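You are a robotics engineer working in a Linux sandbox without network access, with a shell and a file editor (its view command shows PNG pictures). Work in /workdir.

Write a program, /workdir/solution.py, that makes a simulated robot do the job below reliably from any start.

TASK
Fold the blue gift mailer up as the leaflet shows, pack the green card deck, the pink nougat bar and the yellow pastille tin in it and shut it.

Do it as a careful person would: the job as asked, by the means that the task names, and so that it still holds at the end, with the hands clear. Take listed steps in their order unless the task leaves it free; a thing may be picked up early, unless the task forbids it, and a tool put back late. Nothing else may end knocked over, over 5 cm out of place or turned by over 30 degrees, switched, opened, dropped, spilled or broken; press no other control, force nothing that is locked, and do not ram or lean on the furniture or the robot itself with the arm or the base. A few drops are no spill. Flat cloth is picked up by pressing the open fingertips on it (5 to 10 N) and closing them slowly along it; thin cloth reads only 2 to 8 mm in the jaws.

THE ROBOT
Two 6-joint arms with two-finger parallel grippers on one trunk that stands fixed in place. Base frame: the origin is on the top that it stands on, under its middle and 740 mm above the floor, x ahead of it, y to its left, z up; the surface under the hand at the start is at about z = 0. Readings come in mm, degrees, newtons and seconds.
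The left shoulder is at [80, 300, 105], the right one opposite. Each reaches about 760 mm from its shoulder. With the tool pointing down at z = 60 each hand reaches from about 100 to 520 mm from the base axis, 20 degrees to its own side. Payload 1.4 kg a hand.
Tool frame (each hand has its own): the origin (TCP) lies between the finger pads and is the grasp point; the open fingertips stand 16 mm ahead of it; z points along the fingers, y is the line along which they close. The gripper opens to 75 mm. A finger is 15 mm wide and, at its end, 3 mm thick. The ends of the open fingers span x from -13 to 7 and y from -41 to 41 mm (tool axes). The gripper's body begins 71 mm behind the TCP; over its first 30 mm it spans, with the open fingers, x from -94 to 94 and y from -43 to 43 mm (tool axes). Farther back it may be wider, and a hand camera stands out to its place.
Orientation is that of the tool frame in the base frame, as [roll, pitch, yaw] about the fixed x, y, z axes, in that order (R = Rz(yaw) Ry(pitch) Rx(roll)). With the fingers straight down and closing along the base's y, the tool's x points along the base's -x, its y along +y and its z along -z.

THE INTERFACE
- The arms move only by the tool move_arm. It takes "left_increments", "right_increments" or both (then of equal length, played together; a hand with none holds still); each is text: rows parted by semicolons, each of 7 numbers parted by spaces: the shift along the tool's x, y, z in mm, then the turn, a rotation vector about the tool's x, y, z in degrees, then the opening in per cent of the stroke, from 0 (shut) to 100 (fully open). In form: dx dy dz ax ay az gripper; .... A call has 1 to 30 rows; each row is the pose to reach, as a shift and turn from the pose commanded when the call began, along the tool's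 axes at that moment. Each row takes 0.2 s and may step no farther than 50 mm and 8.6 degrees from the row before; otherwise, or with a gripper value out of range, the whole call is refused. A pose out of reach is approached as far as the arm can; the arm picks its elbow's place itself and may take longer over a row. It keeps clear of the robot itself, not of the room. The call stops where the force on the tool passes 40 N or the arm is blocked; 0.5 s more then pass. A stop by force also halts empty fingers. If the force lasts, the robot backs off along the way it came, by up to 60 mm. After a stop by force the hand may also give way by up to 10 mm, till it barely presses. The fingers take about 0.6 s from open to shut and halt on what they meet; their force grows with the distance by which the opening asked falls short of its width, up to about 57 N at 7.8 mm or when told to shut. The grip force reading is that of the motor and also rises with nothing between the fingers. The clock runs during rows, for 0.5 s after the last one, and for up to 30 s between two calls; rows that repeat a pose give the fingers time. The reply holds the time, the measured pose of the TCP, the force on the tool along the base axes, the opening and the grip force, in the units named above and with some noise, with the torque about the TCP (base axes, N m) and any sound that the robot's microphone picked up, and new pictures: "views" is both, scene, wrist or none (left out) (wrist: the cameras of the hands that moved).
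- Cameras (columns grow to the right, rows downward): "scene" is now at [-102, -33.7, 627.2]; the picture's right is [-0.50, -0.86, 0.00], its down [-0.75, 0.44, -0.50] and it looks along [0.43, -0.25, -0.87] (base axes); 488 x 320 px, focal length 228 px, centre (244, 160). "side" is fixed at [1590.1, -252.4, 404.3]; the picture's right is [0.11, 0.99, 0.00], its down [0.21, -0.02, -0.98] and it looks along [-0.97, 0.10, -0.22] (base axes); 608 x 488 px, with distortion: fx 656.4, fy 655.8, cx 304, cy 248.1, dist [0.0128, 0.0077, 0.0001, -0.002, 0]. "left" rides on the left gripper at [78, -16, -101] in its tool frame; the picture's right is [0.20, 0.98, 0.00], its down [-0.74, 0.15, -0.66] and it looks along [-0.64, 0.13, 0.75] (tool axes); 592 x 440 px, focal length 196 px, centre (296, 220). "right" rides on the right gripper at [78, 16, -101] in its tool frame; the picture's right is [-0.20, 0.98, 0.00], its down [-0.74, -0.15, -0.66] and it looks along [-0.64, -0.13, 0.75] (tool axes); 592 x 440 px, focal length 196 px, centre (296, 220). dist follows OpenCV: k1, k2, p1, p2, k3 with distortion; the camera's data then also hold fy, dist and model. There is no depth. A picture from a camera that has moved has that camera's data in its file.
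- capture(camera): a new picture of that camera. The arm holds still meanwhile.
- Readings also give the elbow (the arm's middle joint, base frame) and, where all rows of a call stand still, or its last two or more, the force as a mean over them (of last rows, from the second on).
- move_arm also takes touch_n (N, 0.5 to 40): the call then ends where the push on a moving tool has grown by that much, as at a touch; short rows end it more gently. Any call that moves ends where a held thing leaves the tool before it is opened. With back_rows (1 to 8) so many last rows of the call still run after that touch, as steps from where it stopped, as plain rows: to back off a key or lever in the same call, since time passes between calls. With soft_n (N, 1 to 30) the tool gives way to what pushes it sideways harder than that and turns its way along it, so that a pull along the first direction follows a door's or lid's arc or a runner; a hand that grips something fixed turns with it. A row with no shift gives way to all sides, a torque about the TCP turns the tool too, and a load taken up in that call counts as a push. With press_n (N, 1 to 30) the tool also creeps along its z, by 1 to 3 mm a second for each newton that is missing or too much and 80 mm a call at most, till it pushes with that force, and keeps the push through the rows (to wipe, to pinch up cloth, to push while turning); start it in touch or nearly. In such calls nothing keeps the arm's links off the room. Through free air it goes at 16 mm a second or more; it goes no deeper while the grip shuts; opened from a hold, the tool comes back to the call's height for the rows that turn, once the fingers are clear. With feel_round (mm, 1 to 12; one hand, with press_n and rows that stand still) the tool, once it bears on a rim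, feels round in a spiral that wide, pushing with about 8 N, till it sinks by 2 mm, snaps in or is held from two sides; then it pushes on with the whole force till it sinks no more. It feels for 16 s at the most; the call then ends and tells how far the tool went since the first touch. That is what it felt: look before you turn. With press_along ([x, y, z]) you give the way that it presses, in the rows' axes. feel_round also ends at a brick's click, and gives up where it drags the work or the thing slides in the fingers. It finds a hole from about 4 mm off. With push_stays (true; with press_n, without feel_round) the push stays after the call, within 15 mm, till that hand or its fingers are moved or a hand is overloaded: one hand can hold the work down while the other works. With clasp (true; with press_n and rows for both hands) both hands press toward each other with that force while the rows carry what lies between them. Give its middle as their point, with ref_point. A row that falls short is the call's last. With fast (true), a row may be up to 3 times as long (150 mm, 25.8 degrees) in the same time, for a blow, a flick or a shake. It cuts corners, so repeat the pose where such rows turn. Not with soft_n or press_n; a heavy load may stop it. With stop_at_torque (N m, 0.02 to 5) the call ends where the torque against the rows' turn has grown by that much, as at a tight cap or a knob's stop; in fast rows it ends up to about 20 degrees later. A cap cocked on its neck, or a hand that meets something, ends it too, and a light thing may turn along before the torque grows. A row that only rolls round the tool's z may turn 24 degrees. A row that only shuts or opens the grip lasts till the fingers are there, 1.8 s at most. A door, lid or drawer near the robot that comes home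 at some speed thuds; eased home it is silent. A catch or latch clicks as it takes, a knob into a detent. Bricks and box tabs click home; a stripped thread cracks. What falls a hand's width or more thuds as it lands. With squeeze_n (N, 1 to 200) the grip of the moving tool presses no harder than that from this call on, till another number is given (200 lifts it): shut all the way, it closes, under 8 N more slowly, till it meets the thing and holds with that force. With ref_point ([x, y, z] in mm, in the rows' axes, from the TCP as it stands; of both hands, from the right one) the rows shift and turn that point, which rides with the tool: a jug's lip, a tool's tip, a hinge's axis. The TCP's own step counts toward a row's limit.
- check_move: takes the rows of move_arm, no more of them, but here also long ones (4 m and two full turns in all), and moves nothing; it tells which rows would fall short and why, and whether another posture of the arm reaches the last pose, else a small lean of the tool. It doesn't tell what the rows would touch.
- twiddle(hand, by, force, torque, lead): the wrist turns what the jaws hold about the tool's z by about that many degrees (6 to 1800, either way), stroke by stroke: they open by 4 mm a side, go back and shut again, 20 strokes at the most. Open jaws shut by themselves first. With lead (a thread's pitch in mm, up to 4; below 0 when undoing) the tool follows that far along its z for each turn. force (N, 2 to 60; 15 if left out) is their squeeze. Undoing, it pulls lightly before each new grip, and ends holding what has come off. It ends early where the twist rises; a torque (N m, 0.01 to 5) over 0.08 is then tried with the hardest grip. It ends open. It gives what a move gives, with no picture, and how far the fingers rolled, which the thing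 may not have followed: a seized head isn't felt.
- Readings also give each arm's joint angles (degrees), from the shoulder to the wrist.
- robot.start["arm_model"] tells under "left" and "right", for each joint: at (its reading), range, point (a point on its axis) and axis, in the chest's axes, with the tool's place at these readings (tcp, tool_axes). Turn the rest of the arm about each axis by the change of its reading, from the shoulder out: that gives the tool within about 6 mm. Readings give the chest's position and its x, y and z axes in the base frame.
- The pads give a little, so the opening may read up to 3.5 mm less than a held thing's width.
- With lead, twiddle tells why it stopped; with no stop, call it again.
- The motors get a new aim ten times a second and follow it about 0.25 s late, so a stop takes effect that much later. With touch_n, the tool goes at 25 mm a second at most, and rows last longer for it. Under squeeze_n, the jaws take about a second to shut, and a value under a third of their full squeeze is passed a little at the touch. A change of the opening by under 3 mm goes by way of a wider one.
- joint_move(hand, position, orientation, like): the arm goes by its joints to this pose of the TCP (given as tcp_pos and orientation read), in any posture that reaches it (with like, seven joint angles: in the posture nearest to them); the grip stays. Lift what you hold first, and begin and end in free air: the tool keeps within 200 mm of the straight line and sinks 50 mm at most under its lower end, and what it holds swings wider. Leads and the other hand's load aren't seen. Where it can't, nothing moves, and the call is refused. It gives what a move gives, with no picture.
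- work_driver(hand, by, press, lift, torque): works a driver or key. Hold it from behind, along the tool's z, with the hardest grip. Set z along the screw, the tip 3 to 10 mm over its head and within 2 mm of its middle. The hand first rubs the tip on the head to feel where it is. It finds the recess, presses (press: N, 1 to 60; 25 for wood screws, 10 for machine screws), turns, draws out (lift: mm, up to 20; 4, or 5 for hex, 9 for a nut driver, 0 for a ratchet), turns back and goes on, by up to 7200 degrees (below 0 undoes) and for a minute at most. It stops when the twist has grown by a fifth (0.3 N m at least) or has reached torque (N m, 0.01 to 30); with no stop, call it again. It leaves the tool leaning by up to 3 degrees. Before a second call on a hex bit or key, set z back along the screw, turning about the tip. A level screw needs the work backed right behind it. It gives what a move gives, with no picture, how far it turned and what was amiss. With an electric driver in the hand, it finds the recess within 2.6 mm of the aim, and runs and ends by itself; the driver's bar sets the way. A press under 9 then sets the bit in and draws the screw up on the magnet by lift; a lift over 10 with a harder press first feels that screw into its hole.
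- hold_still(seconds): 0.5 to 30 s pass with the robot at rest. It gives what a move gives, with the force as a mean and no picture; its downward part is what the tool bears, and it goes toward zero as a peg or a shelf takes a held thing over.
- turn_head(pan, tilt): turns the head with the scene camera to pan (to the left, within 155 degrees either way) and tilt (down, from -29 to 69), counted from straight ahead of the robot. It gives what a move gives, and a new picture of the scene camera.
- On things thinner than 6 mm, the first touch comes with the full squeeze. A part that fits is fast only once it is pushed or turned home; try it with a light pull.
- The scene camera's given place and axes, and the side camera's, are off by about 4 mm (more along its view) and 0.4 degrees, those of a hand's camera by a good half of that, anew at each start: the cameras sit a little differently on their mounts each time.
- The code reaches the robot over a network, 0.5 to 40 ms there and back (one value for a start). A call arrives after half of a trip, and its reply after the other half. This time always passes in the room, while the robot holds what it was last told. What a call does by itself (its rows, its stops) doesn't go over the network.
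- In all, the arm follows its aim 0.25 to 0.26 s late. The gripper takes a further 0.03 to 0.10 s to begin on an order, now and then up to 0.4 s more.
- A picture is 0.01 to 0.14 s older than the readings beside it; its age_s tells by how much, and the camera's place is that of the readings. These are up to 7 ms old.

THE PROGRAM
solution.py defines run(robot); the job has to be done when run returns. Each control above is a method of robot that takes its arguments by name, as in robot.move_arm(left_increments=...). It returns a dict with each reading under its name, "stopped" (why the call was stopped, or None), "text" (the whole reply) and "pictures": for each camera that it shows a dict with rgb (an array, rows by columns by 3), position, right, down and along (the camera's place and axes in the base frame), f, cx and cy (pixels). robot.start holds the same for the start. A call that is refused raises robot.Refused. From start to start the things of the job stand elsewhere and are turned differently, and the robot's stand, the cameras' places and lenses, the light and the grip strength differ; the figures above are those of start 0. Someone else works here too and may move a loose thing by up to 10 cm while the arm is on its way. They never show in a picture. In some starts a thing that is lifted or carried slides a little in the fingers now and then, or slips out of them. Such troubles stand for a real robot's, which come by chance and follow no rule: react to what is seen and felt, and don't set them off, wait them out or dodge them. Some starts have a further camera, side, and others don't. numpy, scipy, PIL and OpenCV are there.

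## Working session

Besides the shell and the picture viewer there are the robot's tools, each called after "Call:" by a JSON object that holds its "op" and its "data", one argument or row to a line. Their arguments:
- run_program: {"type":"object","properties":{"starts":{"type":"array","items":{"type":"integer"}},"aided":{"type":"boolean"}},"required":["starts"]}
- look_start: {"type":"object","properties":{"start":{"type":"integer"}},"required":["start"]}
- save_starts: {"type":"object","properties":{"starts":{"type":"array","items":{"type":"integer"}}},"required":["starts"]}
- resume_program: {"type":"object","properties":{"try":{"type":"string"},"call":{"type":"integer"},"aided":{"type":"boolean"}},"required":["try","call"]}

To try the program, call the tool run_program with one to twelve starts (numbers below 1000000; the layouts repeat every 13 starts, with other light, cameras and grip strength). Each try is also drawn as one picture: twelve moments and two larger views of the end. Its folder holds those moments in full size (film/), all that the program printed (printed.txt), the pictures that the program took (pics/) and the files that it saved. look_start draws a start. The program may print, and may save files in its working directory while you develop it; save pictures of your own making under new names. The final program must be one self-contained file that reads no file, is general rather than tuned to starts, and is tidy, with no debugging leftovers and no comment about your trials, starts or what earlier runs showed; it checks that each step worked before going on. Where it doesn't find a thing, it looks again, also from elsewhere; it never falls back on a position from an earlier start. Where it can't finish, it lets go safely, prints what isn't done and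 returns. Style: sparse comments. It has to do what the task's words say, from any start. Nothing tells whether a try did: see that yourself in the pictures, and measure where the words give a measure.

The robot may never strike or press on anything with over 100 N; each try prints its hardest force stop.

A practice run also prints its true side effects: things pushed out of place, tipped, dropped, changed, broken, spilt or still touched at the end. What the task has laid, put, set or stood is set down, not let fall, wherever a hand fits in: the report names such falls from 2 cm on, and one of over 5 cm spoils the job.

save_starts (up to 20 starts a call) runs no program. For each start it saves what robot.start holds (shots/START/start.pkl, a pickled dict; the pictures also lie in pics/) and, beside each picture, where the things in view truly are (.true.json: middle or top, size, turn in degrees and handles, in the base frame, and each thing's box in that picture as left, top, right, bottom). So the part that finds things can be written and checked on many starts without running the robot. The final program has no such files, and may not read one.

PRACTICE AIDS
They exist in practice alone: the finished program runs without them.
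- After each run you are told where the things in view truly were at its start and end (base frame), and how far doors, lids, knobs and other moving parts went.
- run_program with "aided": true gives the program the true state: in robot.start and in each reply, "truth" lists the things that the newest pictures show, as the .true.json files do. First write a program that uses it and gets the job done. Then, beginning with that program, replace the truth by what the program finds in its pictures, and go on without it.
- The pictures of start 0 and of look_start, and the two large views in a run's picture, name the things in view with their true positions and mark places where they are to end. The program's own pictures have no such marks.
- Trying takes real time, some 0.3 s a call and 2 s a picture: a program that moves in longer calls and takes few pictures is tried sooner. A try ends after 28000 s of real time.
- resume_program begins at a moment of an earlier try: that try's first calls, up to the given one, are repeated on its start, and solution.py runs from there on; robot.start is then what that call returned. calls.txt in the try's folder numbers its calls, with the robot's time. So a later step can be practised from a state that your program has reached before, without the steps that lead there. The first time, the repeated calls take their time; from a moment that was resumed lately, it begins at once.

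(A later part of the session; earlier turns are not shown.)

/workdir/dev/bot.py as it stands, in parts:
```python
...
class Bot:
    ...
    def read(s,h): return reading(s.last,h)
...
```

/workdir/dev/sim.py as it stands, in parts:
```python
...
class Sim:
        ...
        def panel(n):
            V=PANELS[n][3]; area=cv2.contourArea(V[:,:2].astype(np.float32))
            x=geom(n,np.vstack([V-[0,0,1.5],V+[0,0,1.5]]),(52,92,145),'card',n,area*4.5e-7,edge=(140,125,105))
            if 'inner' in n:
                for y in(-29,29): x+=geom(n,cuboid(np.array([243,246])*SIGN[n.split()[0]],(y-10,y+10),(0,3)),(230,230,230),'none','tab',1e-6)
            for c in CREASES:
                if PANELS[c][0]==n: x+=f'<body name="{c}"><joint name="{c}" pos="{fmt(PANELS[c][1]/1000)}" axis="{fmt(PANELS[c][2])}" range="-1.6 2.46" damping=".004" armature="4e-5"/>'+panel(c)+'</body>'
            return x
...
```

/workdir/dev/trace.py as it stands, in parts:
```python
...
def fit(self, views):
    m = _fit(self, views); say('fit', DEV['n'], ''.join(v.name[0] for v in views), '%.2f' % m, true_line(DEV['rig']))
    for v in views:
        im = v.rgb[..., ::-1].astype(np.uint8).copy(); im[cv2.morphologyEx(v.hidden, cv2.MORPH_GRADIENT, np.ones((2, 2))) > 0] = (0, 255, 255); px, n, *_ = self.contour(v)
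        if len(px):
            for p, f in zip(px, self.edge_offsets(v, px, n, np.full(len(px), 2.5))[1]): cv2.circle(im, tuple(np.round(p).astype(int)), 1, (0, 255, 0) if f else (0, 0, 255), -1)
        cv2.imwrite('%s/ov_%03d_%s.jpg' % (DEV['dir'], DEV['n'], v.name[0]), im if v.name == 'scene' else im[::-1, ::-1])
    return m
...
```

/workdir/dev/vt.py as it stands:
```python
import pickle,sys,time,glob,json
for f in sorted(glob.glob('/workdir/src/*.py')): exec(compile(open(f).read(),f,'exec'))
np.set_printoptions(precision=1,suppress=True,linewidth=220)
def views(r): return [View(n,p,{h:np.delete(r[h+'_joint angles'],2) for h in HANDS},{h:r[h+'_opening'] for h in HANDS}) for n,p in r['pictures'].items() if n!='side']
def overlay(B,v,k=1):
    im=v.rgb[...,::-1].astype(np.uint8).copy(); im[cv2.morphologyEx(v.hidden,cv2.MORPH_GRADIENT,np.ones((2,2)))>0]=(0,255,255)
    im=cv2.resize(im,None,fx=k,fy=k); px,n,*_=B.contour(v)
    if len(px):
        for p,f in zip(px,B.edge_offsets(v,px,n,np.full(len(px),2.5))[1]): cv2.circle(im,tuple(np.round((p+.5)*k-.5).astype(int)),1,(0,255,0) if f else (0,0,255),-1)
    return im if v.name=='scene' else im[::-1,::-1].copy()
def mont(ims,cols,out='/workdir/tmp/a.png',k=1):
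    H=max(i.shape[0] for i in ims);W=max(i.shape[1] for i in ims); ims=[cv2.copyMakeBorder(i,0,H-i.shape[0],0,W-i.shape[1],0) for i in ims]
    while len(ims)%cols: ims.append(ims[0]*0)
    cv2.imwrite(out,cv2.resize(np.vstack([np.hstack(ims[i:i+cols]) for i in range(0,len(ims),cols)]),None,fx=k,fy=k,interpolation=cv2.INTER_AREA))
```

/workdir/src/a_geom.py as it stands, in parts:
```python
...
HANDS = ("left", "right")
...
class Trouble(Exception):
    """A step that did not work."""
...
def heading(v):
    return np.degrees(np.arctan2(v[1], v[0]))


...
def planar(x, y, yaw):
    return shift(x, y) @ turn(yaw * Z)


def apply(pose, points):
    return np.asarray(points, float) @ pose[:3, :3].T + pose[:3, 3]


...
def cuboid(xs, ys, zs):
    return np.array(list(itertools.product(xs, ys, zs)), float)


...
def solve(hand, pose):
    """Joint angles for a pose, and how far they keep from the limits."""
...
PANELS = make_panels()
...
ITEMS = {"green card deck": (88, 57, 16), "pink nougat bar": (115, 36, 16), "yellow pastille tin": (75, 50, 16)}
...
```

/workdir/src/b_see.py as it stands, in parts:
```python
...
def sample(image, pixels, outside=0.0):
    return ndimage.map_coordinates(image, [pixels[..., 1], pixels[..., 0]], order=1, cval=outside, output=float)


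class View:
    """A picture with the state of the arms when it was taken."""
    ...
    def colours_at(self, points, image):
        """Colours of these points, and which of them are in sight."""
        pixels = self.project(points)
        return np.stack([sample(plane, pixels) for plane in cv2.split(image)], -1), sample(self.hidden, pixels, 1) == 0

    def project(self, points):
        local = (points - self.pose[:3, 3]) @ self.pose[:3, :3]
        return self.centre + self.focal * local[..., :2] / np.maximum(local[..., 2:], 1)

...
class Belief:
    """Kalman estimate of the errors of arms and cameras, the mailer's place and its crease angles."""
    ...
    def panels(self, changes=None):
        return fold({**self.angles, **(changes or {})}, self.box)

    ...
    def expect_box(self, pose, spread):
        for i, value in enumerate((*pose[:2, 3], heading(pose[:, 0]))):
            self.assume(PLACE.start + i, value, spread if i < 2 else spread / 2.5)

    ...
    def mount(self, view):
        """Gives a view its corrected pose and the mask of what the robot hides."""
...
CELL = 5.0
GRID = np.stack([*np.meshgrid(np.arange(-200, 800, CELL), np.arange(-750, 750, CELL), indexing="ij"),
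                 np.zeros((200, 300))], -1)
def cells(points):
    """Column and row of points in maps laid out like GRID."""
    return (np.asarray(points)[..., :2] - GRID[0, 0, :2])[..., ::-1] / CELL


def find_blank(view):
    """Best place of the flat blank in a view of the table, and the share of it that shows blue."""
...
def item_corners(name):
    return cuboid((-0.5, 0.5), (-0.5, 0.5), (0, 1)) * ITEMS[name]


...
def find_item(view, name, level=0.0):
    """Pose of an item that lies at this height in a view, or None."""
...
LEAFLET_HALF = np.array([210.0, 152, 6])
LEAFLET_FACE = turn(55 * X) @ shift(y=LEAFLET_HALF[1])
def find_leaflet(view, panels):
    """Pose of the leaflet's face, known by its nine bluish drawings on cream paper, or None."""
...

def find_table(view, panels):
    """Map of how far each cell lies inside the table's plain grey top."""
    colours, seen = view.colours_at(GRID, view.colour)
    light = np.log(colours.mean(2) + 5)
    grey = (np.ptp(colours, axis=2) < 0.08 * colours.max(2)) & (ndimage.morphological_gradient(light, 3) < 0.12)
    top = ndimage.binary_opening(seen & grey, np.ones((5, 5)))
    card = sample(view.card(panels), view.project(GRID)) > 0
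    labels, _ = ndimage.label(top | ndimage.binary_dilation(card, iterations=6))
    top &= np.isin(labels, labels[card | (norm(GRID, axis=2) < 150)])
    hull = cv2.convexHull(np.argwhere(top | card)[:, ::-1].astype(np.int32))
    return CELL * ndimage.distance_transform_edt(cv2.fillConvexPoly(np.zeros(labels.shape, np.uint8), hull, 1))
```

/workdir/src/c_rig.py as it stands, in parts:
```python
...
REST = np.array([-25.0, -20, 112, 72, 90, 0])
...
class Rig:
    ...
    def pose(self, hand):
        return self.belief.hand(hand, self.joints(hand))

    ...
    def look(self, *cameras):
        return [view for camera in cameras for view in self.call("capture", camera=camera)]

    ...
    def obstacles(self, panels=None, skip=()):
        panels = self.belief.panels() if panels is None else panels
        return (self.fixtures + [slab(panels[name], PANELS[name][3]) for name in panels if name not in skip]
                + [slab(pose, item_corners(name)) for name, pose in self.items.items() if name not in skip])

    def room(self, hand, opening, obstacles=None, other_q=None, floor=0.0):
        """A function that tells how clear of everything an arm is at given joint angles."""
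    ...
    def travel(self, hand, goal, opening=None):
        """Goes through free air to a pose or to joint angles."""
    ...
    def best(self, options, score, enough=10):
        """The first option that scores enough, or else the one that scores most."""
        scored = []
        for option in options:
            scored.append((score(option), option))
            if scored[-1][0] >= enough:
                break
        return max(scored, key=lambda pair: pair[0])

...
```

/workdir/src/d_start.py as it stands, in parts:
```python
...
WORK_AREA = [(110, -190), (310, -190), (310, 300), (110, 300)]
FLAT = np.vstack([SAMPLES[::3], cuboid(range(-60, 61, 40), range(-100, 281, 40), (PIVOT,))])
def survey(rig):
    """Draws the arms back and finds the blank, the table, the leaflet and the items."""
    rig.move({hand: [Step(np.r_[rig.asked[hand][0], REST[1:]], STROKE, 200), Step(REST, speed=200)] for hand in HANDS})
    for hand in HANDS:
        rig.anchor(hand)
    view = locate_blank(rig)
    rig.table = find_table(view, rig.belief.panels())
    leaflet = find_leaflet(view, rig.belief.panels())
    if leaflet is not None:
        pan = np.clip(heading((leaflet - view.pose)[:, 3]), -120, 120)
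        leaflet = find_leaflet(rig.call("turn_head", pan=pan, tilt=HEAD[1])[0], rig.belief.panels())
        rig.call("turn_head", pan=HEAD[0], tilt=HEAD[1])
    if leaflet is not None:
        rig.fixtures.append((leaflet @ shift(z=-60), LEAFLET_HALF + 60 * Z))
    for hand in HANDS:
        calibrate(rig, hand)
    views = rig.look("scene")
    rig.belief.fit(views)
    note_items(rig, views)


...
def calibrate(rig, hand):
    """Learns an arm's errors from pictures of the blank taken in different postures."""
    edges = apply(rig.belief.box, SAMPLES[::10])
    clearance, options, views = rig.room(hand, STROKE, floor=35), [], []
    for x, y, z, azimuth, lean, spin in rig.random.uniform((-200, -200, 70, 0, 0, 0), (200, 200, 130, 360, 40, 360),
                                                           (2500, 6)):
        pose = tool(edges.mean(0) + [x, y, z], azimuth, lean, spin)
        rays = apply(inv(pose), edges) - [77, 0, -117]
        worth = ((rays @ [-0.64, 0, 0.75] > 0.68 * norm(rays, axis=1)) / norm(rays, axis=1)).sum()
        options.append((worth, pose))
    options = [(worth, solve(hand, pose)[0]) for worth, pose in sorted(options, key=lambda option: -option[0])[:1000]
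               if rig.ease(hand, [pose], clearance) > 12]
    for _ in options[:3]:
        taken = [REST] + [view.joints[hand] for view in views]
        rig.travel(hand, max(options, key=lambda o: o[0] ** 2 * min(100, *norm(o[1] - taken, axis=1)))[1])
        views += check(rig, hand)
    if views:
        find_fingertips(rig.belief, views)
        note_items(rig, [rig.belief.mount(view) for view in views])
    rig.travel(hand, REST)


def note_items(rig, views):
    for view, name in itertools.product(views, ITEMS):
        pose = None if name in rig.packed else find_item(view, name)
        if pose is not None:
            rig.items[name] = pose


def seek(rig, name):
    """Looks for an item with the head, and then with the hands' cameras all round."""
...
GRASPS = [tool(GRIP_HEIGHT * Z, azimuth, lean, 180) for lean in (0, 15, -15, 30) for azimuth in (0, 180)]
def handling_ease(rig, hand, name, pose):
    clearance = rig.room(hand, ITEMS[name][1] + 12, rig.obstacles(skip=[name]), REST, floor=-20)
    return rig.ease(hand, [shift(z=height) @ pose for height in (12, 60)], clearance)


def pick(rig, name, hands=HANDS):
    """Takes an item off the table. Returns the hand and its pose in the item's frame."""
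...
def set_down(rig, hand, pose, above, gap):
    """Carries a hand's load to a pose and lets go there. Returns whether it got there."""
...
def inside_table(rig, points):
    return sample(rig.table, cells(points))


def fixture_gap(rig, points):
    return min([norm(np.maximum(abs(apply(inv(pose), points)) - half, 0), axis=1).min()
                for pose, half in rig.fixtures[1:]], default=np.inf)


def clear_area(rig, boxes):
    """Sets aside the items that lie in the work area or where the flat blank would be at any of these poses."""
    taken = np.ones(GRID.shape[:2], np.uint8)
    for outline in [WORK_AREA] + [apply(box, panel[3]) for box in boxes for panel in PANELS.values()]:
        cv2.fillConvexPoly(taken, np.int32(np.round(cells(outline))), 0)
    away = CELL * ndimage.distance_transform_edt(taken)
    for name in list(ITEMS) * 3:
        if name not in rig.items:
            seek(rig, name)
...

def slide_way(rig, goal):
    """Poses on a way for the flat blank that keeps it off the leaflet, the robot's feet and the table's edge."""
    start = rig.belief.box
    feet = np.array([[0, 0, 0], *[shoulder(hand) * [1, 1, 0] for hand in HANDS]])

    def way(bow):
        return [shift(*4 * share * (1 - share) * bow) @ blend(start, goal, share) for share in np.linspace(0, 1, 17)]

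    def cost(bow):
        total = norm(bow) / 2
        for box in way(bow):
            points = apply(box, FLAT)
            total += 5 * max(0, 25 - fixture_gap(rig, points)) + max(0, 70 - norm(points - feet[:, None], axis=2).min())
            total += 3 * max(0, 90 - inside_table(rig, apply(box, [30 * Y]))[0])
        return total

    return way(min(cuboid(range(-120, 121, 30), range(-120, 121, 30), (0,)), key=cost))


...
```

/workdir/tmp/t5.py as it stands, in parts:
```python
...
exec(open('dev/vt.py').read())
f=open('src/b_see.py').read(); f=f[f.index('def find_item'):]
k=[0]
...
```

Call:
{"op": "run_program", "data": {
  "starts": [3,11,6,12,5],
  "aided": true
}}

```text
start 3: the program crashed; ended at 14 s after 8 calls; force stops 0; side effects: none; picture: runs/013_start3/film.png
truly, at the start (base frame, mm): blue gift mailer middle [184.0, 52.0, 2.0], turned -112.0 degrees; green card deck middle [422.0, 190.0, 8.0], turned 55.0 degrees; blue gift mailer inside top [188.0, 50.0, 3.0], turned -112.0 degrees; pink nougat bar middle [229.0, -412.0, 8.0], turned 85.0 degrees; yellow pastille tin middle [254.0, -214.0, 8.0], turned 125.0 degrees; mailer leaflet middle [428.0, -342.0, 133.0], turned -94.0 degrees; blue gift mailer left inner wall middle [262.0, 246.0, 2.0], turned to 0.0 degrees (shut 90.0, open 0.0); blue gift mailer left wall top middle [248.0, 209.0, 2.0], turned to 0.0 degrees (shut 90.0, open 0.0); blue gift mailer right lid wing middle [309.0, -116.0, 2.0], turned to 0.0 degrees (shut 90.0, open 0.0); blue gift mailer left back ear middle [309.0, 124.0, 2.0], turned to 0.0 degrees (shut 90.0, open 0.0); blue gift mailer left outer wall middle [233.0, 172.0, 2.0], turned to -0.0 degrees (shut 90.0, open 0.0); blue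 gift mailer left lid wing middle [391.0, 86.0, 2.0], turned to 0.0 degrees (shut 90.0, open 0.0); blue gift mailer right back ear middle [224.0, -87.0, 2.0], turned to 0.0 degrees (shut 90.0, open 0.0); blue gift mailer right inner wall middle [106.0, -142.0, 2.0], turned to 0.0 degrees (shut 90.0, open 0.0); blue gift mailer right wall top middle [121.0, -106.0, 2.0], turned to 0.0 degrees (shut 90.0, open 0.0); blue gift mailer left front ear middle [144.0, 191.0, 2.0], turned to -0.0 degrees (shut 90.0, open 0.0)
truly, at the end (base frame, mm): blue gift mailer middle [184.0, 52.0, 2.0], turned -112.0 degrees; green card deck middle [422.0, 190.0, 8.0], turned 55.0 degrees; blue gift mailer inside top [188.0, 50.0, 3.0], turned -112.0 degrees; pink nougat bar middle [229.0, -412.0, 8.0], turned 85.0 degrees; yellow pastille tin middle [254.0, -214.0, 8.0], turned 125.0 degrees; blue gift mailer right outer wall middle [136.0, -69.0, 2.0], turned to -0.0 degrees (shut 90.0, open 0.0); blue gift mailer right front ear middle [59.0, -21.0, 2.0], turned to -0.0 degrees (shut 90.0, open 0.0); blue gift mailer right wall top middle [121.0, -106.0, 2.0], turned to 0.0 degrees (shut 90.0, open 0.0); blue gift mailer front wall middle [101.0, 85.0, 2.0], turned to -0.0 degrees (shut 90.0, open 0.0); blue gift mailer right back ear middle [224.0, -87.0, 2.0], turned to 0.0 degrees (shut 90.0, open 0.0); blue gift mailer right inner wall middle [106.0, -142.0, 2.0], turned to 0.0 degrees (shut 90.0, open 0.0); blue gift mailer back wall middle [268.0, 18.0, 2.0], turned to -0.0 degrees (shut 90.0, open 0.0); mailer leaflet middle [428.0, -342.0, 133.0], turned -94.0 degrees; blue gift mailer left front ear middle [144.0, 191.0, 2.0], turned to -0.0 degrees (shut 90.0, open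 0.0); blue gift mailer left outer wall middle [233.0, 172.0, 2.0], turned to -0.0 degrees (shut 90.0, open 0.0); blue gift mailer right lid wing middle [309.0, -116.0, 2.0], turned to 0.0 degrees (shut 90.0, open 0.0)
truly, parts that move: blue gift mailer left inner wall turns from 90 (shut) to 0 (open) degrees: 0 at the start, 0 to 0 on the way, 0 at the end; blue gift mailer left wall top turns from 90 (shut) to 0 (open) degrees: 0 at the start, 0 to 0 on the way, 0 at the end; blue gift mailer right lid wing turns from 90 (shut) to 0 (open) degrees: 0 at the start, 0 to 0 on the way, 0 at the end; blue gift mailer left back ear turns from 90 (shut) to 0 (open) degrees: 0 at the start, 0 to 0 on the way, 0 at the end; blue gift mailer left outer wall turns from 90 (shut) to 0 (open) degrees: -0 at the start, -0 to -0 on the way, -0 at the end; blue gift mailer left lid wing turns from 90 (shut) to 0 (open) degrees: 0 at the start, 0 to 0 on the way, 0 at the end; blue gift mailer right back ear turns from 90 (shut) to 0 (open) degrees: 0 at the start, 0 to 0 on the way, 0 at the end; blue gift mailer right inner wall turns from 90 (shut) to 0 (open) degrees: 0 at the start, 0 to 0 on the way, 0 at the end
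failed
Traceback (most recent call last):
  File "solution.py", line 1309, in run
    say('end', true_line(rig), {k.split()[-1]: (t.get('centre'), t.get('yaw'), t.get('tilt')) for k, t in DEV['truth'].items() if k in ITEMS}, [brief(p) for p, _ in rig.fixtures], 't%.1f' % rig.reply['clock'], {k: round(v) for k, v in getattr(robot, 'hits', {}).items() if v > 1})
               ~~~~~~~~~^^^^^
  File "solution.py", line 1252, in true_line
    if hasattr(rig.robot, 'hits'): o[-1:] = ['box %s t%s' % (B.mean[PLACE], b['tilt'])] + ['%s%s' % (h[0], (inv(B.box) @ rig.pose(h) - inv(planar(*b['centre'][:2], b['yaw'])) @ rig.robot.body(h + 'tip'))[:3, 3]) for h in HANDS if rig.asked[h][0] > 0]
                                                                                                                                                                                 ~~~~~~~~~~~~~~^^^^^^^^^^^
TypeError: Robot.__getattr__.<locals>.call() takes 0 positional arguments but 1 was given

start 11: the program crashed; ended at 13 s after 7 calls; force stops 0; side effects: none; picture: runs/013_start11/film.png
truly, at the start (base frame, mm): blue gift mailer middle [185.0, 198.0, 2.0], turned -91.0 degrees; green card deck middle [435.0, 529.0, 8.0], turned 139.0 degrees; blue gift mailer inside top [189.0, 198.0, 3.0], turned -91.0 degrees; pink nougat bar middle [271.0, -62.0, 8.0], turned -112.0 degrees; yellow pastille tin middle [122.0, -116.0, 8.0], turned 124.0 degrees; blue gift mailer left lid wing middle [367.0, 303.0, 2.0], turned to 0.0 degrees (shut 90.0, open 0.0); blue gift mailer lid middle [365.0, 194.0, 2.0], turned to -0.0 degrees (shut 90.0, open 0.0); mailer leaflet middle [428.0, -171.0, 133.0], turned -91.0 degrees; blue gift mailer tuck flap middle [450.0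, 192.0, 2.0], turned to -0.0 degrees (shut 90.0, open 0.0); blue gift mailer left back ear middle [277.0, 310.0, 2.0], turned to 0.0 degrees (shut 90.0, open 0.0); blue gift mailer back wall middle [276.0, 196.0, 2.0], turned to -0.0 degrees (shut 90.0, open 0.0); blue gift mailer left outer wall middle [188.0, 328.0, 2.0], turned to -0.0 degrees (shut 90.0, open 0.0); blue gift mailer right lid wing middle [362.0, 85.0, 2.0], turned to 0.0 degrees (shut 90.0, open 0.0); blue gift mailer left wall top middle [189.0, 368.0, 2.0], turned to 0.0 degrees (shut 90.0, open 0.0); blue gift mailer left inner wall middle [190.0, 407.0, 2.0], turned to 0.0 degrees (shut 90.0, open 0.0); blue gift mailer right back ear middle [272.0, 82.0, 2.0], turned to 0.0 degrees (shut 90.0, open 0.0)
truly, at the end (base frame, mm): blue gift mailer middle [185.0, 198.0, 2.0], turned -91.0 degrees; green card deck middle [435.0, 529.0, 8.0], turned 139.0 degrees; blue gift mailer inside top [189.0, 198.0, 3.0], turned -91.0 degrees; pink nougat bar middle [271.0, -62.0, 8.0], turned -112.0 degrees; yellow pastille tin middle [122.0, -116.0, 8.0], turned 124.0 degrees; blue gift mailer front wall middle [95.0, 200.0, 2.0], turned to -0.0 degrees (shut 90.0, open 0.0); blue gift mailer right front ear middle [94.0, 86.0, 2.0], turned to -0.0 degrees (shut 90.0, open 0.0); blue gift mailer right outer wall middle [182.0, 68.0, 2.0], turned to -0.0 degrees (shut 90.0, open 0.0); blue gift mailer right wall top middle [181.0, 28.0, 2.0], turned to 0.0 degrees (shut 90.0, open 0.0); blue gift mailer back wall middle [276.0, 196.0, 2.0], turned to -0.0 degrees (shut 90.0, open 0.0); blue gift mailer right back ear middle [272.0, 82.0, 2.0], turned to 0.0 degrees (shut 90.0, open 0.0); blue gift mailer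 left front ear middle [99.0, 314.0, 2.0], turned to -0.0 degrees (shut 90.0, open 0.0); blue gift mailer right inner wall middle [181.0, -11.0, 2.0], turned to 0.0 degrees (shut 90.0, open 0.0); blue gift mailer left outer wall middle [188.0, 328.0, 2.0], turned to -0.0 degrees (shut 90.0, open 0.0); blue gift mailer left back ear middle [277.0, 310.0, 2.0], turned to 0.0 degrees (shut 90.0, open 0.0); blue gift mailer left wall top middle [189.0, 368.0, 2.0], turned to 0.0 degrees (shut 90.0, open 0.0)
truly, parts that move: blue gift mailer left lid wing turns from 90 (shut) to 0 (open) degrees: 0 at the start, 0 to 0 on the way, 0 at the end; blue gift mailer lid turns from 90 (shut) to 0 (open) degrees: -0 at the start, -0 to -0 on the way, -0 at the end; blue gift mailer tuck flap turns from 90 (shut) to 0 (open) degrees: -0 at the start, -0 to -0 on the way, -0 at the end; blue gift mailer left back ear turns from 90 (shut) to 0 (open) degrees: 0 at the start, 0 to 0 on the way, 0 at the end; blue gift mailer back wall turns from 90 (shut) to 0 (open) degrees: -0 at the start, -0 to -0 on the way, -0 at the end; blue gift mailer left outer wall turns from 90 (shut) to 0 (open) degrees: -0 at the start, -0 to -0 on the way, -0 at the end; blue gift mailer right lid wing turns from 90 (shut) to 0 (open) degrees: 0 at the start, 0 to 0 on the way, 0 at the end; blue gift mailer left wall top turns from 90 (shut) to 0 (open) degrees: 0 at the start, 0 to 0 on the way, 0 at the end
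failed
Traceback (most recent call last):
  File "solution.py", line 1309, in run
    say('end', true_line(rig), {k.split()[-1]: (t.get('centre'), t.get('yaw'), t.get('tilt')) for k, t in DEV['truth'].items() if k in ITEMS}, [brief(p) for p, _ in rig.fixtures], 't%.1f' % rig.reply['clock'], {k: round(v) for k, v in getattr(robot, 'hits', {}).items() if v > 1})
               ~~~~~~~~~^^^^^
  File "solution.py", line 1252, in true_line
    if hasattr(rig.robot, 'hits'): o[-1:] = ['box %s t%s' % (B.mean[PLACE], b['tilt'])] + ['%s%s' % (h[0], (inv(B.box) @ rig.pose(h) - inv(planar(*b['centre'][:2], b['yaw'])) @ rig.robot.body(h + 'tip'))[:3, 3]) for h in HANDS if rig.asked[h][0] > 0]
                                                                                                                                                                                 ~~~~~~~~~~~~~~^^^^^^^^^^^
TypeError: Robot.__getattr__.<locals>.call() takes 0 positional arguments but 1 was given

start 6: the program crashed; ended at 13 s after 8 calls; force stops 0; side effects: none; picture: runs/013_start6/film.png
truly, at the start (base frame, mm): blue gift mailer middle [138.0, 33.0, 2.0], turned -98.0 degrees; green card deck middle [321.0, 248.0, 8.0], turned 161.0 degrees; blue gift mailer inside top [142.0, 32.0, 3.0], turned -98.0 degrees; pink nougat bar middle [253.0, -231.0, 8.0], turned -38.0 degrees; yellow pastille tin middle [183.0, -369.0, 8.0], turned -122.0 degrees; mailer leaflet middle [434.0, -370.0, 133.0], turned -90.0 degrees; blue gift mailer right lid wing middle [299.0, -101.0, 2.0], turned to 0.0 degrees (shut 90.0, open 0.0); blue gift mailer left lid wing middle [331.0, 114.0, 2.0], turned to 0.0 degrees (shut 90.0, open 0.0); blue gift mailer right back ear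 middle [209.0, -93.0, 2.0], turned to 0.0 degrees (shut 90.0, open 0.0); blue gift mailer left back ear middle [243.0, 132.0, 2.0], turned to 0.0 degrees (shut 90.0, open 0.0); blue gift mailer right inner wall middle [107.0, -174.0, 2.0], turned to 0.0 degrees (shut 90.0, open 0.0); blue gift mailer left inner wall middle [169.0, 240.0, 2.0], turned to 0.0 degrees (shut 90.0, open 0.0); blue gift mailer right wall top middle [113.0, -135.0, 2.0], turned to 0.0 degrees (shut 90.0, open 0.0); blue gift mailer left wall top middle [163.0, 201.0, 2.0], turned to 0.0 degrees (shut 90.0, open 0.0); blue gift mailer right outer wall middle [119.0, -96.0, 2.0], turned to -0.0 degrees (shut 90.0, open 0.0); blue gift mailer left outer wall middle [157.0, 161.0, 2.0], turned to -0.0 degrees (shut 90.0, open 0.0)
truly, at the end (base frame, mm): blue gift mailer middle [138.0, 33.0, 2.0], turned -98.0 degrees; green card deck middle [321.0, 248.0, 8.0], turned 161.0 degrees; blue gift mailer inside top [142.0, 32.0, 3.0], turned -98.0 degrees; pink nougat bar middle [253.0, -231.0, 8.0], turned -38.0 degrees; yellow pastille tin middle [183.0, -369.0, 8.0], turned -122.0 degrees; blue gift mailer front wall middle [49.0, 46.0, 2.0], turned to -0.0 degrees (shut 90.0, open 0.0); blue gift mailer right front ear middle [33.0, -67.0, 2.0], turned to -0.0 degrees (shut 90.0, open 0.0); blue gift mailer right outer wall middle [119.0, -96.0, 2.0], turned to -0.0 degrees (shut 90.0, open 0.0); blue gift mailer back wall middle [227.0, 19.0, 2.0], turned to -0.0 degrees (shut 90.0, open 0.0); blue gift mailer left front ear middle [66.0, 159.0, 2.0], turned to -0.0 degrees (shut 90.0, open 0.0); blue gift mailer right wall top middle [113.0, -135.0, 2.0], turned to 0.0 degrees (shut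 90.0, open 0.0); blue gift mailer left outer wall middle [157.0, 161.0, 2.0], turned to -0.0 degrees (shut 90.0, open 0.0); blue gift mailer right back ear middle [209.0, -93.0, 2.0], turned to 0.0 degrees (shut 90.0, open 0.0); mailer leaflet middle [434.0, -370.0, 133.0], turned -90.0 degrees; blue gift mailer right inner wall middle [107.0, -174.0, 2.0], turned to 0.0 degrees (shut 90.0, open 0.0); blue gift mailer left back ear middle [243.0, 132.0, 2.0], turned to 0.0 degrees (shut 90.0, open 0.0)
truly, parts that move: blue gift mailer right lid wing turns from 90 (shut) to 0 (open) degrees: 0 at the start, 0 to 0 on the way, 0 at the end; blue gift mailer left lid wing turns from 90 (shut) to 0 (open) degrees: 0 at the start, 0 to 0 on the way, 0 at the end; blue gift mailer right back ear turns from 90 (shut) to 0 (open) degrees: 0 at the start, 0 to 0 on the way, 0 at the end; blue gift mailer left back ear turns from 90 (shut) to 0 (open) degrees: 0 at the start, 0 to 0 on the way, 0 at the end; blue gift mailer right inner wall turns from 90 (shut) to 0 (open) degrees: 0 at the start, 0 to 0 on the way, 0 at the end; blue gift mailer left inner wall turns from 90 (shut) to 0 (open) degrees: 0 at the start, 0 to 0 on the way, 0 at the end; blue gift mailer right wall top turns from 90 (shut) to 0 (open) degrees: 0 at the start, 0 to 0 on the way, 0 at the end; blue gift mailer left wall top turns from 90 (shut) to 0 (open) degrees: 0 at the start, 0 to 0 on the way, 0 at the end
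failed
Traceback (most recent call last):
  File "solution.py", line 1309, in run
    say('end', true_line(rig), {k.split()[-1]: (t.get('centre'), t.get('yaw'), t.get('tilt')) for k, t in DEV['truth'].items() if k in ITEMS}, [brief(p) for p, _ in rig.fixtures], 't%.1f' % rig.reply['clock'], {k: round(v) for k, v in getattr(robot, 'hits', {}).items() if v > 1})
               ~~~~~~~~~^^^^^
  File "solution.py", line 1252, in true_line
    if hasattr(rig.robot, 'hits'): o[-1:] = ['box %s t%s' % (B.mean[PLACE], b['tilt'])] + ['%s%s' % (h[0], (inv(B.box) @ rig.pose(h) - inv(planar(*b['centre'][:2], b['yaw'])) @ rig.robot.body(h + 'tip'))[:3, 3]) for h in HANDS if rig.asked[h][0] > 0]
                                                                                                                                                                                 ~~~~~~~~~~~~~~^^^^^^^^^^^
TypeError: Robot.__getattr__.<locals>.call() takes 0 positional arguments but 1 was given

start 12: the program crashed; ended at 16 s after 8 calls; force stops 0; side effects: none; picture: runs/013_start12/film.png
truly, at the start (base frame, mm): blue gift mailer middle [407.0, -212.0, 2.0], turned 111.0 degrees; green card deck middle [445.0, -538.0, 8.0], turned -100.0 degrees; blue gift mailer inside top [403.0, -213.0, 3.0], turned 111.0 degrees; pink nougat bar middle [96.0, -104.0, 8.0], turned -167.0 degrees; yellow pastille tin middle [235.0, 76.0, 8.0], turned 101.0 degrees; blue gift mailer left back ear middle [365.0, -350.0, 2.0], turned to 0.0 degrees (shut 90.0, open 0.0); blue gift mailer left outer wall middle [454.0, -333.0, 2.0], turned to -0.0 degrees (shut 90.0, open 0.0); blue gift mailer back wall middle [322.0, -245.0, 2.0], turned to -0.0 degrees (shut 90.0, open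 0.0); blue gift mailer left wall top middle [468.0, -370.0, 2.0], turned to 0.0 degrees (shut 90.0, open 0.0); blue gift mailer left front ear middle [531.0, -286.0, 2.0], turned to -0.0 degrees (shut 90.0, open 0.0); blue gift mailer left inner wall middle [482.0, -407.0, 2.0], turned to 0.0 degrees (shut 90.0, open 0.0); blue gift mailer left lid wing middle [279.0, -378.0, 2.0], turned to 0.0 degrees (shut 90.0, open 0.0); blue gift mailer front wall middle [491.0, -179.0, 2.0], turned to -0.0 degrees (shut 90.0, open 0.0); blue gift mailer lid middle [239.0, -277.0, 2.0], turned to -0.0 degrees (shut 90.0, open 0.0); blue gift mailer right back ear middle [282.0, -138.0, 2.0], turned to 0.0 degrees (shut 90.0, open 0.0); blue gift mailer right outer wall middle [360.0, -91.0, 2.0], turned to -0.0 degrees (shut 90.0, open 0.0)
truly, at the end (base frame, mm): blue gift mailer middle [407.0, -212.0, 2.0], turned 111.0 degrees; green card deck middle [445.0, -538.0, 8.0], turned -100.0 degrees; blue gift mailer inside top [403.0, -213.0, 3.0], turned 111.0 degrees; pink nougat bar middle [96.0, -104.0, 8.0], turned -167.0 degrees; yellow pastille tin middle [235.0, 76.0, 8.0], turned 101.0 degrees; blue gift mailer right wall top middle [345.0, -53.0, 2.0], turned to 0.0 degrees (shut 90.0, open 0.0); blue gift mailer right outer wall middle [360.0, -91.0, 2.0], turned to -0.0 degrees (shut 90.0, open 0.0); blue gift mailer right inner wall middle [331.0, -17.0, 2.0], turned to 0.0 degrees (shut 90.0, open 0.0); blue gift mailer right back ear middle [282.0, -138.0, 2.0], turned to 0.0 degrees (shut 90.0, open 0.0); blue gift mailer right front ear middle [449.0, -73.0, 2.0], turned to -0.0 degrees (shut 90.0, open 0.0); blue gift mailer left lid wing middle [279.0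, -378.0, 2.0], turned to 0.0 degrees (shut 90.0, open 0.0); blue gift mailer right lid wing middle [201.0, -175.0, 2.0], turned to 0.0 degrees (shut 90.0, open 0.0); blue gift mailer lid middle [239.0, -277.0, 2.0], turned to -0.0 degrees (shut 90.0, open 0.0); blue gift mailer tuck flap middle [160.0, -308.0, 2.0], turned to -0.0 degrees (shut 90.0, open 0.0); blue gift mailer back wall middle [322.0, -245.0, 2.0], turned to -0.0 degrees (shut 90.0, open 0.0); blue gift mailer left back ear middle [365.0, -350.0, 2.0], turned to 0.0 degrees (shut 90.0, open 0.0)
truly, parts that move: blue gift mailer left back ear turns from 90 (shut) to 0 (open) degrees: 0 at the start, 0 to 0 on the way, 0 at the end; blue gift mailer left outer wall turns from 90 (shut) to 0 (open) degrees: -0 at the start, -0 to -0 on the way, -0 at the end; blue gift mailer back wall turns from 90 (shut) to 0 (open) degrees: -0 at the start, -0 to -0 on the way, -0 at the end; blue gift mailer left wall top turns from 90 (shut) to 0 (open) degrees: 0 at the start, 0 to 0 on the way, 0 at the end; blue gift mailer left front ear turns from 90 (shut) to 0 (open) degrees: -0 at the start, -0 to -0 on the way, -0 at the end; blue gift mailer left inner wall turns from 90 (shut) to 0 (open) degrees: 0 at the start, 0 to 0 on the way, 0 at the end; blue gift mailer left lid wing turns from 90 (shut) to 0 (open) degrees: 0 at the start, 0 to 0 on the way, 0 at the end; blue gift mailer front wall turns from 90 (shut) to 0 (open) degrees: -0 at the start, -0 to -0 on the way, -0 at the end
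failed
Traceback (most recent call last):
  File "solution.py", line 1309, in run
    say('end', true_line(rig), {k.split()[-1]: (t.get('centre'), t.get('yaw'), t.get('tilt')) for k, t in DEV['truth'].items() if k in ITEMS}, [brief(p) for p, _ in rig.fixtures], 't%.1f' % rig.reply['clock'], {k: round(v) for k, v in getattr(robot, 'hits', {}).items() if v > 1})
               ~~~~~~~~~^^^^^
  File "solution.py", line 1252, in true_line
    if hasattr(rig.robot, 'hits'): o[-1:] = ['box %s t%s' % (B.mean[PLACE], b['tilt'])] + ['%s%s' % (h[0], (inv(B.box) @ rig.pose(h) - inv(planar(*b['centre'][:2], b['yaw'])) @ rig.robot.body(h + 'tip'))[:3, 3]) for h in HANDS if rig.asked[h][0] > 0]
                                                                                                                                                                                 ~~~~~~~~~~~~~~^^^^^^^^^^^
TypeError: Robot.__getattr__.<locals>.call() takes 0 positional arguments but 1 was given

start 5: the program crashed; ended at 16 s after 8 calls; force stops 0; side effects: none; picture: runs/013_start5/film.png
truly, at the start (base frame, mm): blue gift mailer middle [385.0, -266.0, 2.0], turned 123.0 degrees; green card deck middle [439.0, -570.0, 8.0], turned -36.0 degrees; blue gift mailer inside top [382.0, -268.0, 3.0], turned 123.0 degrees; pink nougat bar middle [117.0, -105.0, 8.0], turned -119.0 degrees; yellow pastille tin middle [157.0, 43.0, 8.0], turned 11.0 degrees; blue gift mailer back wall middle [309.0, -316.0, 2.0], turned to -0.0 degrees (shut 90.0, open 0.0); blue gift mailer left outer wall middle [456.0, -375.0, 2.0], turned to -0.0 degrees (shut 90.0, open 0.0); blue gift mailer front wall middle [461.0, -217.0, 2.0], turned to -0.0 degrees (shut 90.0, open 0.0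); blue gift mailer left back ear middle [373.0, -410.0, 2.0], turned to 0.0 degrees (shut 90.0, open 0.0); blue gift mailer left front ear middle [522.0, -313.0, 2.0], turned to -0.0 degrees (shut 90.0, open 0.0); blue gift mailer left wall top middle [478.0, -408.0, 2.0], turned to 0.0 degrees (shut 90.0, open 0.0); blue gift mailer right outer wall middle [314.0, -157.0, 2.0], turned to -0.0 degrees (shut 90.0, open 0.0); blue gift mailer right back ear middle [248.0, -219.0, 2.0], turned to 0.0 degrees (shut 90.0, open 0.0); blue gift mailer left inner wall middle [499.0, -441.0, 2.0], turned to 0.0 degrees (shut 90.0, open 0.0); blue gift mailer right front ear middle [397.0, -122.0, 2.0], turned to -0.0 degrees (shut 90.0, open 0.0); blue gift mailer lid middle [235.0, -364.0, 2.0], turned to -0.0 degrees (shut 90.0, open 0.0)
truly, at the end (base frame, mm): blue gift mailer middle [385.0, -266.0, 2.0], turned 123.0 degrees; green card deck middle [439.0, -570.0, 8.0], turned -36.0 degrees; blue gift mailer inside top [382.0, -268.0, 3.0], turned 123.0 degrees; pink nougat bar middle [117.0, -105.0, 8.0], turned -119.0 degrees; yellow pastille tin middle [157.0, 43.0, 8.0], turned 11.0 degrees; blue gift mailer right outer wall middle [314.0, -157.0, 2.0], turned to -0.0 degrees (shut 90.0, open 0.0); blue gift mailer right wall top middle [292.0, -124.0, 2.0], turned to 0.0 degrees (shut 90.0, open 0.0); blue gift mailer right inner wall middle [271.0, -91.0, 2.0], turned to 0.0 degrees (shut 90.0, open 0.0); blue gift mailer right back ear middle [248.0, -219.0, 2.0], turned to 0.0 degrees (shut 90.0, open 0.0); blue gift mailer right front ear middle [397.0, -122.0, 2.0], turned to -0.0 degrees (shut 90.0, open 0.0); blue gift mailer lid middle [235.0, -364.0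, 2.0], turned to -0.0 degrees (shut 90.0, open 0.0); blue gift mailer tuck flap middle [163.0, -411.0, 2.0], turned to -0.0 degrees (shut 90.0, open 0.0); blue gift mailer left lid wing middle [295.0, -455.0, 2.0], turned to 0.0 degrees (shut 90.0, open 0.0); blue gift mailer back wall middle [309.0, -316.0, 2.0], turned to -0.0 degrees (shut 90.0, open 0.0); blue gift mailer right lid wing middle [176.0, -272.0, 2.0], turned to 0.0 degrees (shut 90.0, open 0.0); blue gift mailer front wall middle [461.0, -217.0, 2.0], turned to -0.0 degrees (shut 90.0, open 0.0)
truly, parts that move: blue gift mailer back wall turns from 90 (shut) to 0 (open) degrees: -0 at the start, -0 to -0 on the way, -0 at the end; blue gift mailer left outer wall turns from 90 (shut) to 0 (open) degrees: -0 at the start, -0 to -0 on the way, -0 at the end; blue gift mailer front wall turns from 90 (shut) to 0 (open) degrees: -0 at the start, -0 to -0 on the way, -0 at the end; blue gift mailer left back ear turns from 90 (shut) to 0 (open) degrees: 0 at the start, 0 to 0 on the way, 0 at the end; blue gift mailer left front ear turns from 90 (shut) to 0 (open) degrees: -0 at the start, -0 to -0 on the way, -0 at the end; blue gift mailer left wall top turns from 90 (shut) to 0 (open) degrees: 0 at the start, 0 to 0 on the way, 0 at the end; blue gift mailer right outer wall turns from 90 (shut) to 0 (open) degrees: -0 at the start, -0 to -0 on the way, -0 at the end; blue gift mailer right back ear turns from 90 (shut) to 0 (open) degrees: 0 at the start, 0 to 0 on the way, 0 at the end
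failed
Traceback (most recent call last):
  File "solution.py", line 1309, in run
    say('end', true_line(rig), {k.split()[-1]: (t.get('centre'), t.get('yaw'), t.get('tilt')) for k, t in DEV['truth'].items() if k in ITEMS}, [brief(p) for p, _ in rig.fixtures], 't%.1f' % rig.reply['clock'], {k: round(v) for k, v in getattr(robot, 'hits', {}).items() if v > 1})
               ~~~~~~~~~^^^^^
  File "solution.py", line 1252, in true_line
    if hasattr(rig.robot, 'hits'): o[-1:] = ['box %s t%s' % (B.mean[PLACE], b['tilt'])] + ['%s%s' % (h[0], (inv(B.box) @ rig.pose(h) - inv(planar(*b['centre'][:2], b['yaw'])) @ rig.robot.body(h + 'tip'))[:3, 3]) for h in HANDS if rig.asked[h][0] > 0]
                                                                                                                                                                                 ~~~~~~~~~~~~~~^^^^^^^^^^^
TypeError: Robot.__getattr__.<locals>.call() takes 0 positional arguments but 1 was given
```

```bash
cd /workdir && sed -i "s/hasattr(\([a-z.]*robot\), 'hits')/(type(\1).__name__ == 'Sim')/g; s/getattr(robot, 'hits', {})/vars(robot).get('hits', {})/" dev/trace.py && cat > tmp/t6.py <<'E'
exec(open('dev/vt.py').read())
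ims=[]
for k in (3,11,12,5):
  B=Belief()
  for i,f in enumerate(sorted(glob.glob(f'runs/013_start{k}/pics/*scene.png'))[1:3]):
    j=json.load(open(f[:-3]+'json')); j['rgb']=cv2.imread(f)[...,::-1]
    v=B.mount(View('scene',j,{h:REST for h in HANDS},{h:75 for h in HANDS}))
    if not i: P,sh=find_blank(v); B.expect_box(P,10); B.fit([v])
    F=find_leaflet(v,B.panels()); T=find_table(v,B.panels()); im=v.rgb[...,::-1].astype(np.uint8).copy()
    if F is not None:
        G=F@inv(LEAFLET_FACE); print(k,apply(G,[0,96,0]),heading(G[:,0]).round(),[n[0] for n in ITEMS if find_item(v,n) is not None])
        cv2.polylines(im,[np.int32(v.project(apply(F,np.array([(-1,-1,0),(1,-1,0),(1,1,0),(-1,1,0)])*LEAFLET_HALF)))],True,(0,0,255))
    if not i:
      for p in v.project(GRID[(T>0)&(T<6)]): cv2.circle(im,tuple(np.int32(p)),1,(0,255,0),-1)
    ims.append(im)
mont(ims,4,k=.7)
E
rm -f tmp/a.png; python tmp/t6.py
```

```text
3 [ 425.9 -339.     0. ] -93.0 ['g', 'p', 'y']
3 [ 431.9 -339.     0. ] -93.0 ['g', 'p', 'y']
11 [ 425.9 -173.     0. ] -93.0 ['p', 'y']
11 [ 425.9 -174.4    0. ] -92.0 ['p', 'y']
12 [ -61.2 -193.3    0. ] 138.0 ['p', 'y']
12 [-165.   -99.5    0. ] 139.0 ['p', 'y']
5 [ -65.5 -189.2    0. ] 137.0 ['p', 'y']
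5 [-165.7  -96.1    0. ] 136.0 ['p', 'y']
```

View /workdir/tmp/a.png

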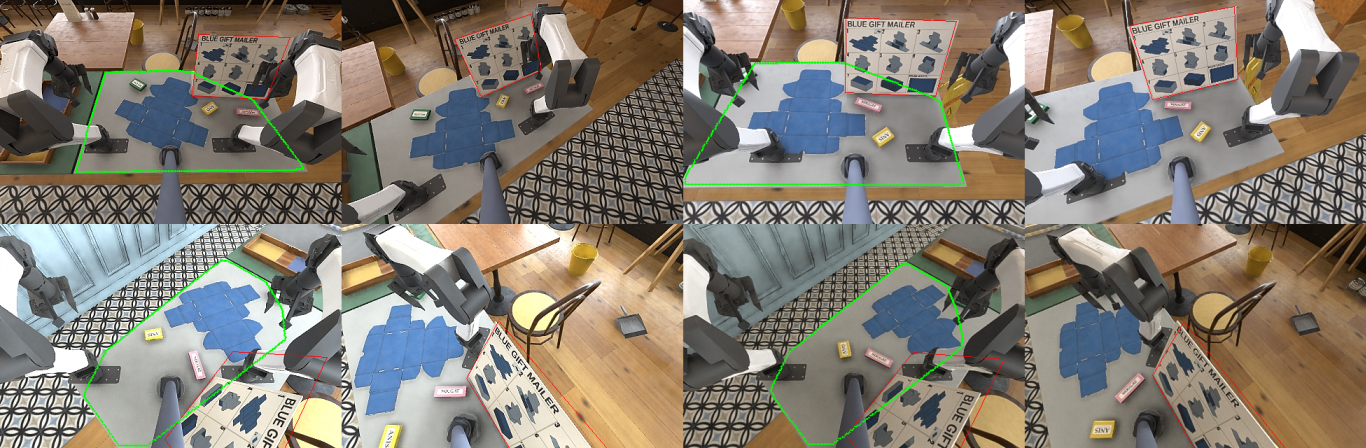

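```bash
cd /workdir && python - <<'E'
s=open('src/b_see.py').read()
a=s.index('def find_table'); b=s.index('    labels, _ = ndimage.label(top')
s=s[:a]+'''def find_table(views, panels):
    """Map of how far each cell lies inside the table's plain grey top."""
    top = np.zeros(GRID.shape[:2], bool)
    for view in views:
        colours, seen = view.colours_at(GRID, view.colour)
        smooth = ndimage.morphological_gradient(np.log(colours.mean(2) + 5), 3) < 0.12
        top |= ndimage.binary_opening(seen & smooth & (np.ptp(colours, axis=2) < 0.08 * colours.max(2)), np.ones((5, 5)))
    card = sample(views[0].card(panels), views[0].project(GRID)) > 0
'''+s[b:]
open('src/b_see.py','w').write(s)
s=open('src/d_start.py').read()
s=s.replace("    rig.table = find_table(view, rig.belief.panels())\n","")
s=s.replace('''    for hand in HANDS:
        calibrate(rig, hand)
    views = rig.look("scene")
    rig.belief.fit(views)
    note_items(rig, views)
''','''    views = [view]
    for hand in HANDS:
        calibrate(rig, hand)
        views += rig.look("scene")
        rig.travel(hand, REST)
    note_items(rig, [rig.belief.mount(view) for view in views])
    rig.table = find_table(views, rig.belief.panels())
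''').replace('''for view in views])
    rig.travel(hand, REST)
''','''for view in views])
''')
open('src/d_start.py','w').write(s)
E
./rs 12; tail -n +16 tmp/s12/out.txt | grep -v "hits\|^ <" | cut -c1-170 | tail -22; ./mk 0 1 moves=1
```

```text
failed
 > pick green card deck (right) call 23 t39
 > set_down right [ 40. 130.   4. -87.] 50 16 call 26 t47
 > pick pink nougat bar (left) call 29 t56
 > set_down left [-100.   90.    4.   53.] 50 16 call 33 t69
 > pick yellow pastille tin (left) call 38 t87
 > set_down left [  40. -170.    4.   88.] 50 16 call 41 t98
FAILED ['run:64', 'raise_front:5', 'slide:228', 'clear_area:198', 'set_down:148', 'travel:209'] Trouble('the left hand cannot reach its place')
end box [ 405.6 -213.8  110.9] t0 l[-1.7 -0.7  1.1] {'deck': ([42.6, 132.9, 8.0], -87.7, 0), 'bar': ([-98.5, 89.9, 8.1], 52.8, 0), 'tin': ([234.6, 76.8, 56.6], 100.7, 0)}
```

```bash
cd /workdir && python - <<'E'
s=open('src/d_start.py').read()
a=s.index('def clear_area'); b=s.index('def slide_way')
s=s[:a]+'''def distances(outlines):
    free = np.ones(GRID.shape[:2], np.uint8)
    for outline in outlines:
        cv2.fillConvexPoly(free, cv2.convexHull(np.int32(np.round(cells(outline)))), 0)
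    return CELL * ndimage.distance_transform_edt(free)


def set_aside(rig, name, outlines):
    """Puts an item on a free spot of the table outside these outlines."""
    corners, origin = item_corners(name), rig.items[name]
    away = distances(outlines + [cuboid((-45, 45), (-45, 45), (0,))]
                     + [apply(pose, item_corners(other)) for other, pose in rig.items.items() if other != name])
    rim = cuboid((-0.5, 0, 0.5), (-0.5, 0.5), (0,)) * ITEMS[name]
    spots = GRID[::4, ::4][(away[::4, ::4] > 45) & (rig.table[::4, ::4] > 45)]
    spots = spots[np.argsort(norm(spots - origin[:3, 3], axis=1) - 4 * np.minimum(inside_table(rig, spots), 120))]
    places = [planar(x, y, yaw) for x, y, _ in spots for yaw in range(0, 360, 30)]
    places = [place for place in places if sample(away, cells(apply(place, rim)), 99).min() > 25
              and fixture_gap(rig, apply(place, corners)) > 15]

    def choose(hands, grasp):
        return rig.best(itertools.product(places, hands), lambda o: handling_ease(rig, o[1], name, o[0] @ grasp))[1]

    hands = [hand for hand in HANDS if any(handling_ease(rig, hand, name, origin @ grasp) > 4 for grasp in GRASPS)]
    hand, grasp = pick(rig, name, choose(hands or HANDS, GRASPS[0])[1:])
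    place, _ = choose([hand], grasp)
    if set_down(rig, hand, place @ grasp, 50, 16):
        rig.items[name] = place


def clear_area(rig, boxes):
    """Sets aside the items that lie in the work area or where the flat blank would be at any of these poses."""
    outlines = [WORK_AREA] + [apply(box, panel[3]) for box in boxes for panel in PANELS.values()]
    away = distances(outlines)
    for name in list(ITEMS) * 3:
        if name not in rig.items:
            seek(rig, name)
        if sample(away, cells(apply(rig.items[name], item_corners(name))), 99).min() < 15:
            set_aside(rig, name, outlines)


'''+s[b:]
s=s.replace('''        total = norm(bow) / 2
        for box in way(bow):
            points = apply(box, FLAT)
''','''        sweep = np.array([apply(box, FLAT) for box in way(bow)])
        total = norm(bow) / 2 + 40 * sum(norm(sweep - pose[:3, 3], axis=2).min() < 70 for pose in rig.items.values())
        for box, points in zip(way(bow), sweep):
''')
s=s.replace('''    clearance = rig.room(hand, ITEMS[name][1] + 12, rig.obstacles(skip=[name]), REST, floor=-20)
    return''','''    if solve(hand, pose)[1] < -5:
        return -100
    clearance = rig.room(hand, ITEMS[name][1] + 12, rig.obstacles(skip=[name]), REST, floor=-20)
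    return''')
open('src/d_start.py','w').write(s)
s=open('src/c_rig.py').read()
s=s.replace('''        return max(scored, key=''','''        if not scored:
            raise Trouble("there is no room to work")
        return max(scored, key=''')
open('src/c_rig.py','w').write(s)
E
time ./rs 12 1; cat tmp/s12/out.txt | grep -v "hits\|^ <\| fit .. . " | cut -c1-170 | tail -22; ./mk 0 1 moves=1
```

```text
 [ 322,[[ 492.1  -84.4    1.5]
 [ 423) call 29 t54
  > pick yellow pastille tin (left) call 29 t54
  < pick (left,[0. 0. 4. 0.])
  > set_down left [ 20. 190.   4.   0.] 50 16 call 32 t61
  < set_down True
 fit 45 sr 0.23 box [ 261.1 -132.4  -92.9] t0 r[-52.5  -1.8   0.1]
 fit 45 sr 0.35 box [ 307.7 -220.4  -89.6] t0 r[-139.5  -49.7    0.2]
 fit 57 sr 0.22 box [ 284.2 -137.2  -87.7] t0 r[-31.8 -42.6   0.4]
 fit 57 sr 0.22 box [ 289.3 -147.8  -88.4] t0 r[-42.3 -47.    0.5]
 fit 66 sr 0.22 box [ 283.4 -138.1  -87.9] t0 r[-27.3 -43.    0.3]
 fit 66 sr 0.22 box [ 283.1 -144.8  -89.4] t0 r[-34.2 -42.7   0.2]
> fold_front left call 66 t108
 fit 69 rs 0.37 box [ 282.5 -144.6  -89.5] t0 r[ 15.3 -24.    0.6]
 fit 69 rs 0.39 box [ 281.2 -143.6  -89.9] t0 r[ 16.5 -22.5   0.7]
 > gauge front (0,40) left call 79 t128
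 > gauge front (0,40) left call 88 t138
 > gauge front (0,100) left right call 91 t148
  fit 93 lr 0.31 box [ 271.  -149.4  -85.6] t0 l[-184.9 -160.4   -0.3] r[ 11.8 -20.5   0.3] F -3/-0
== done 1 call 93 t148 cpu28
ALL DONE
end box [ 271.  -149.4  -85.6] t0 l[-184.9 -160.4   -0.3] r[ 11.8 -20.5   0.3] F -3/-0 {'deck': ([445.0, -538.0, 8.0], -100.0, 0), 'bar': ([21.2, 109.6, 8.0], -180.0, 0),
real	0m28.862s
user	0m28.672s
sys	0m0.164s
```

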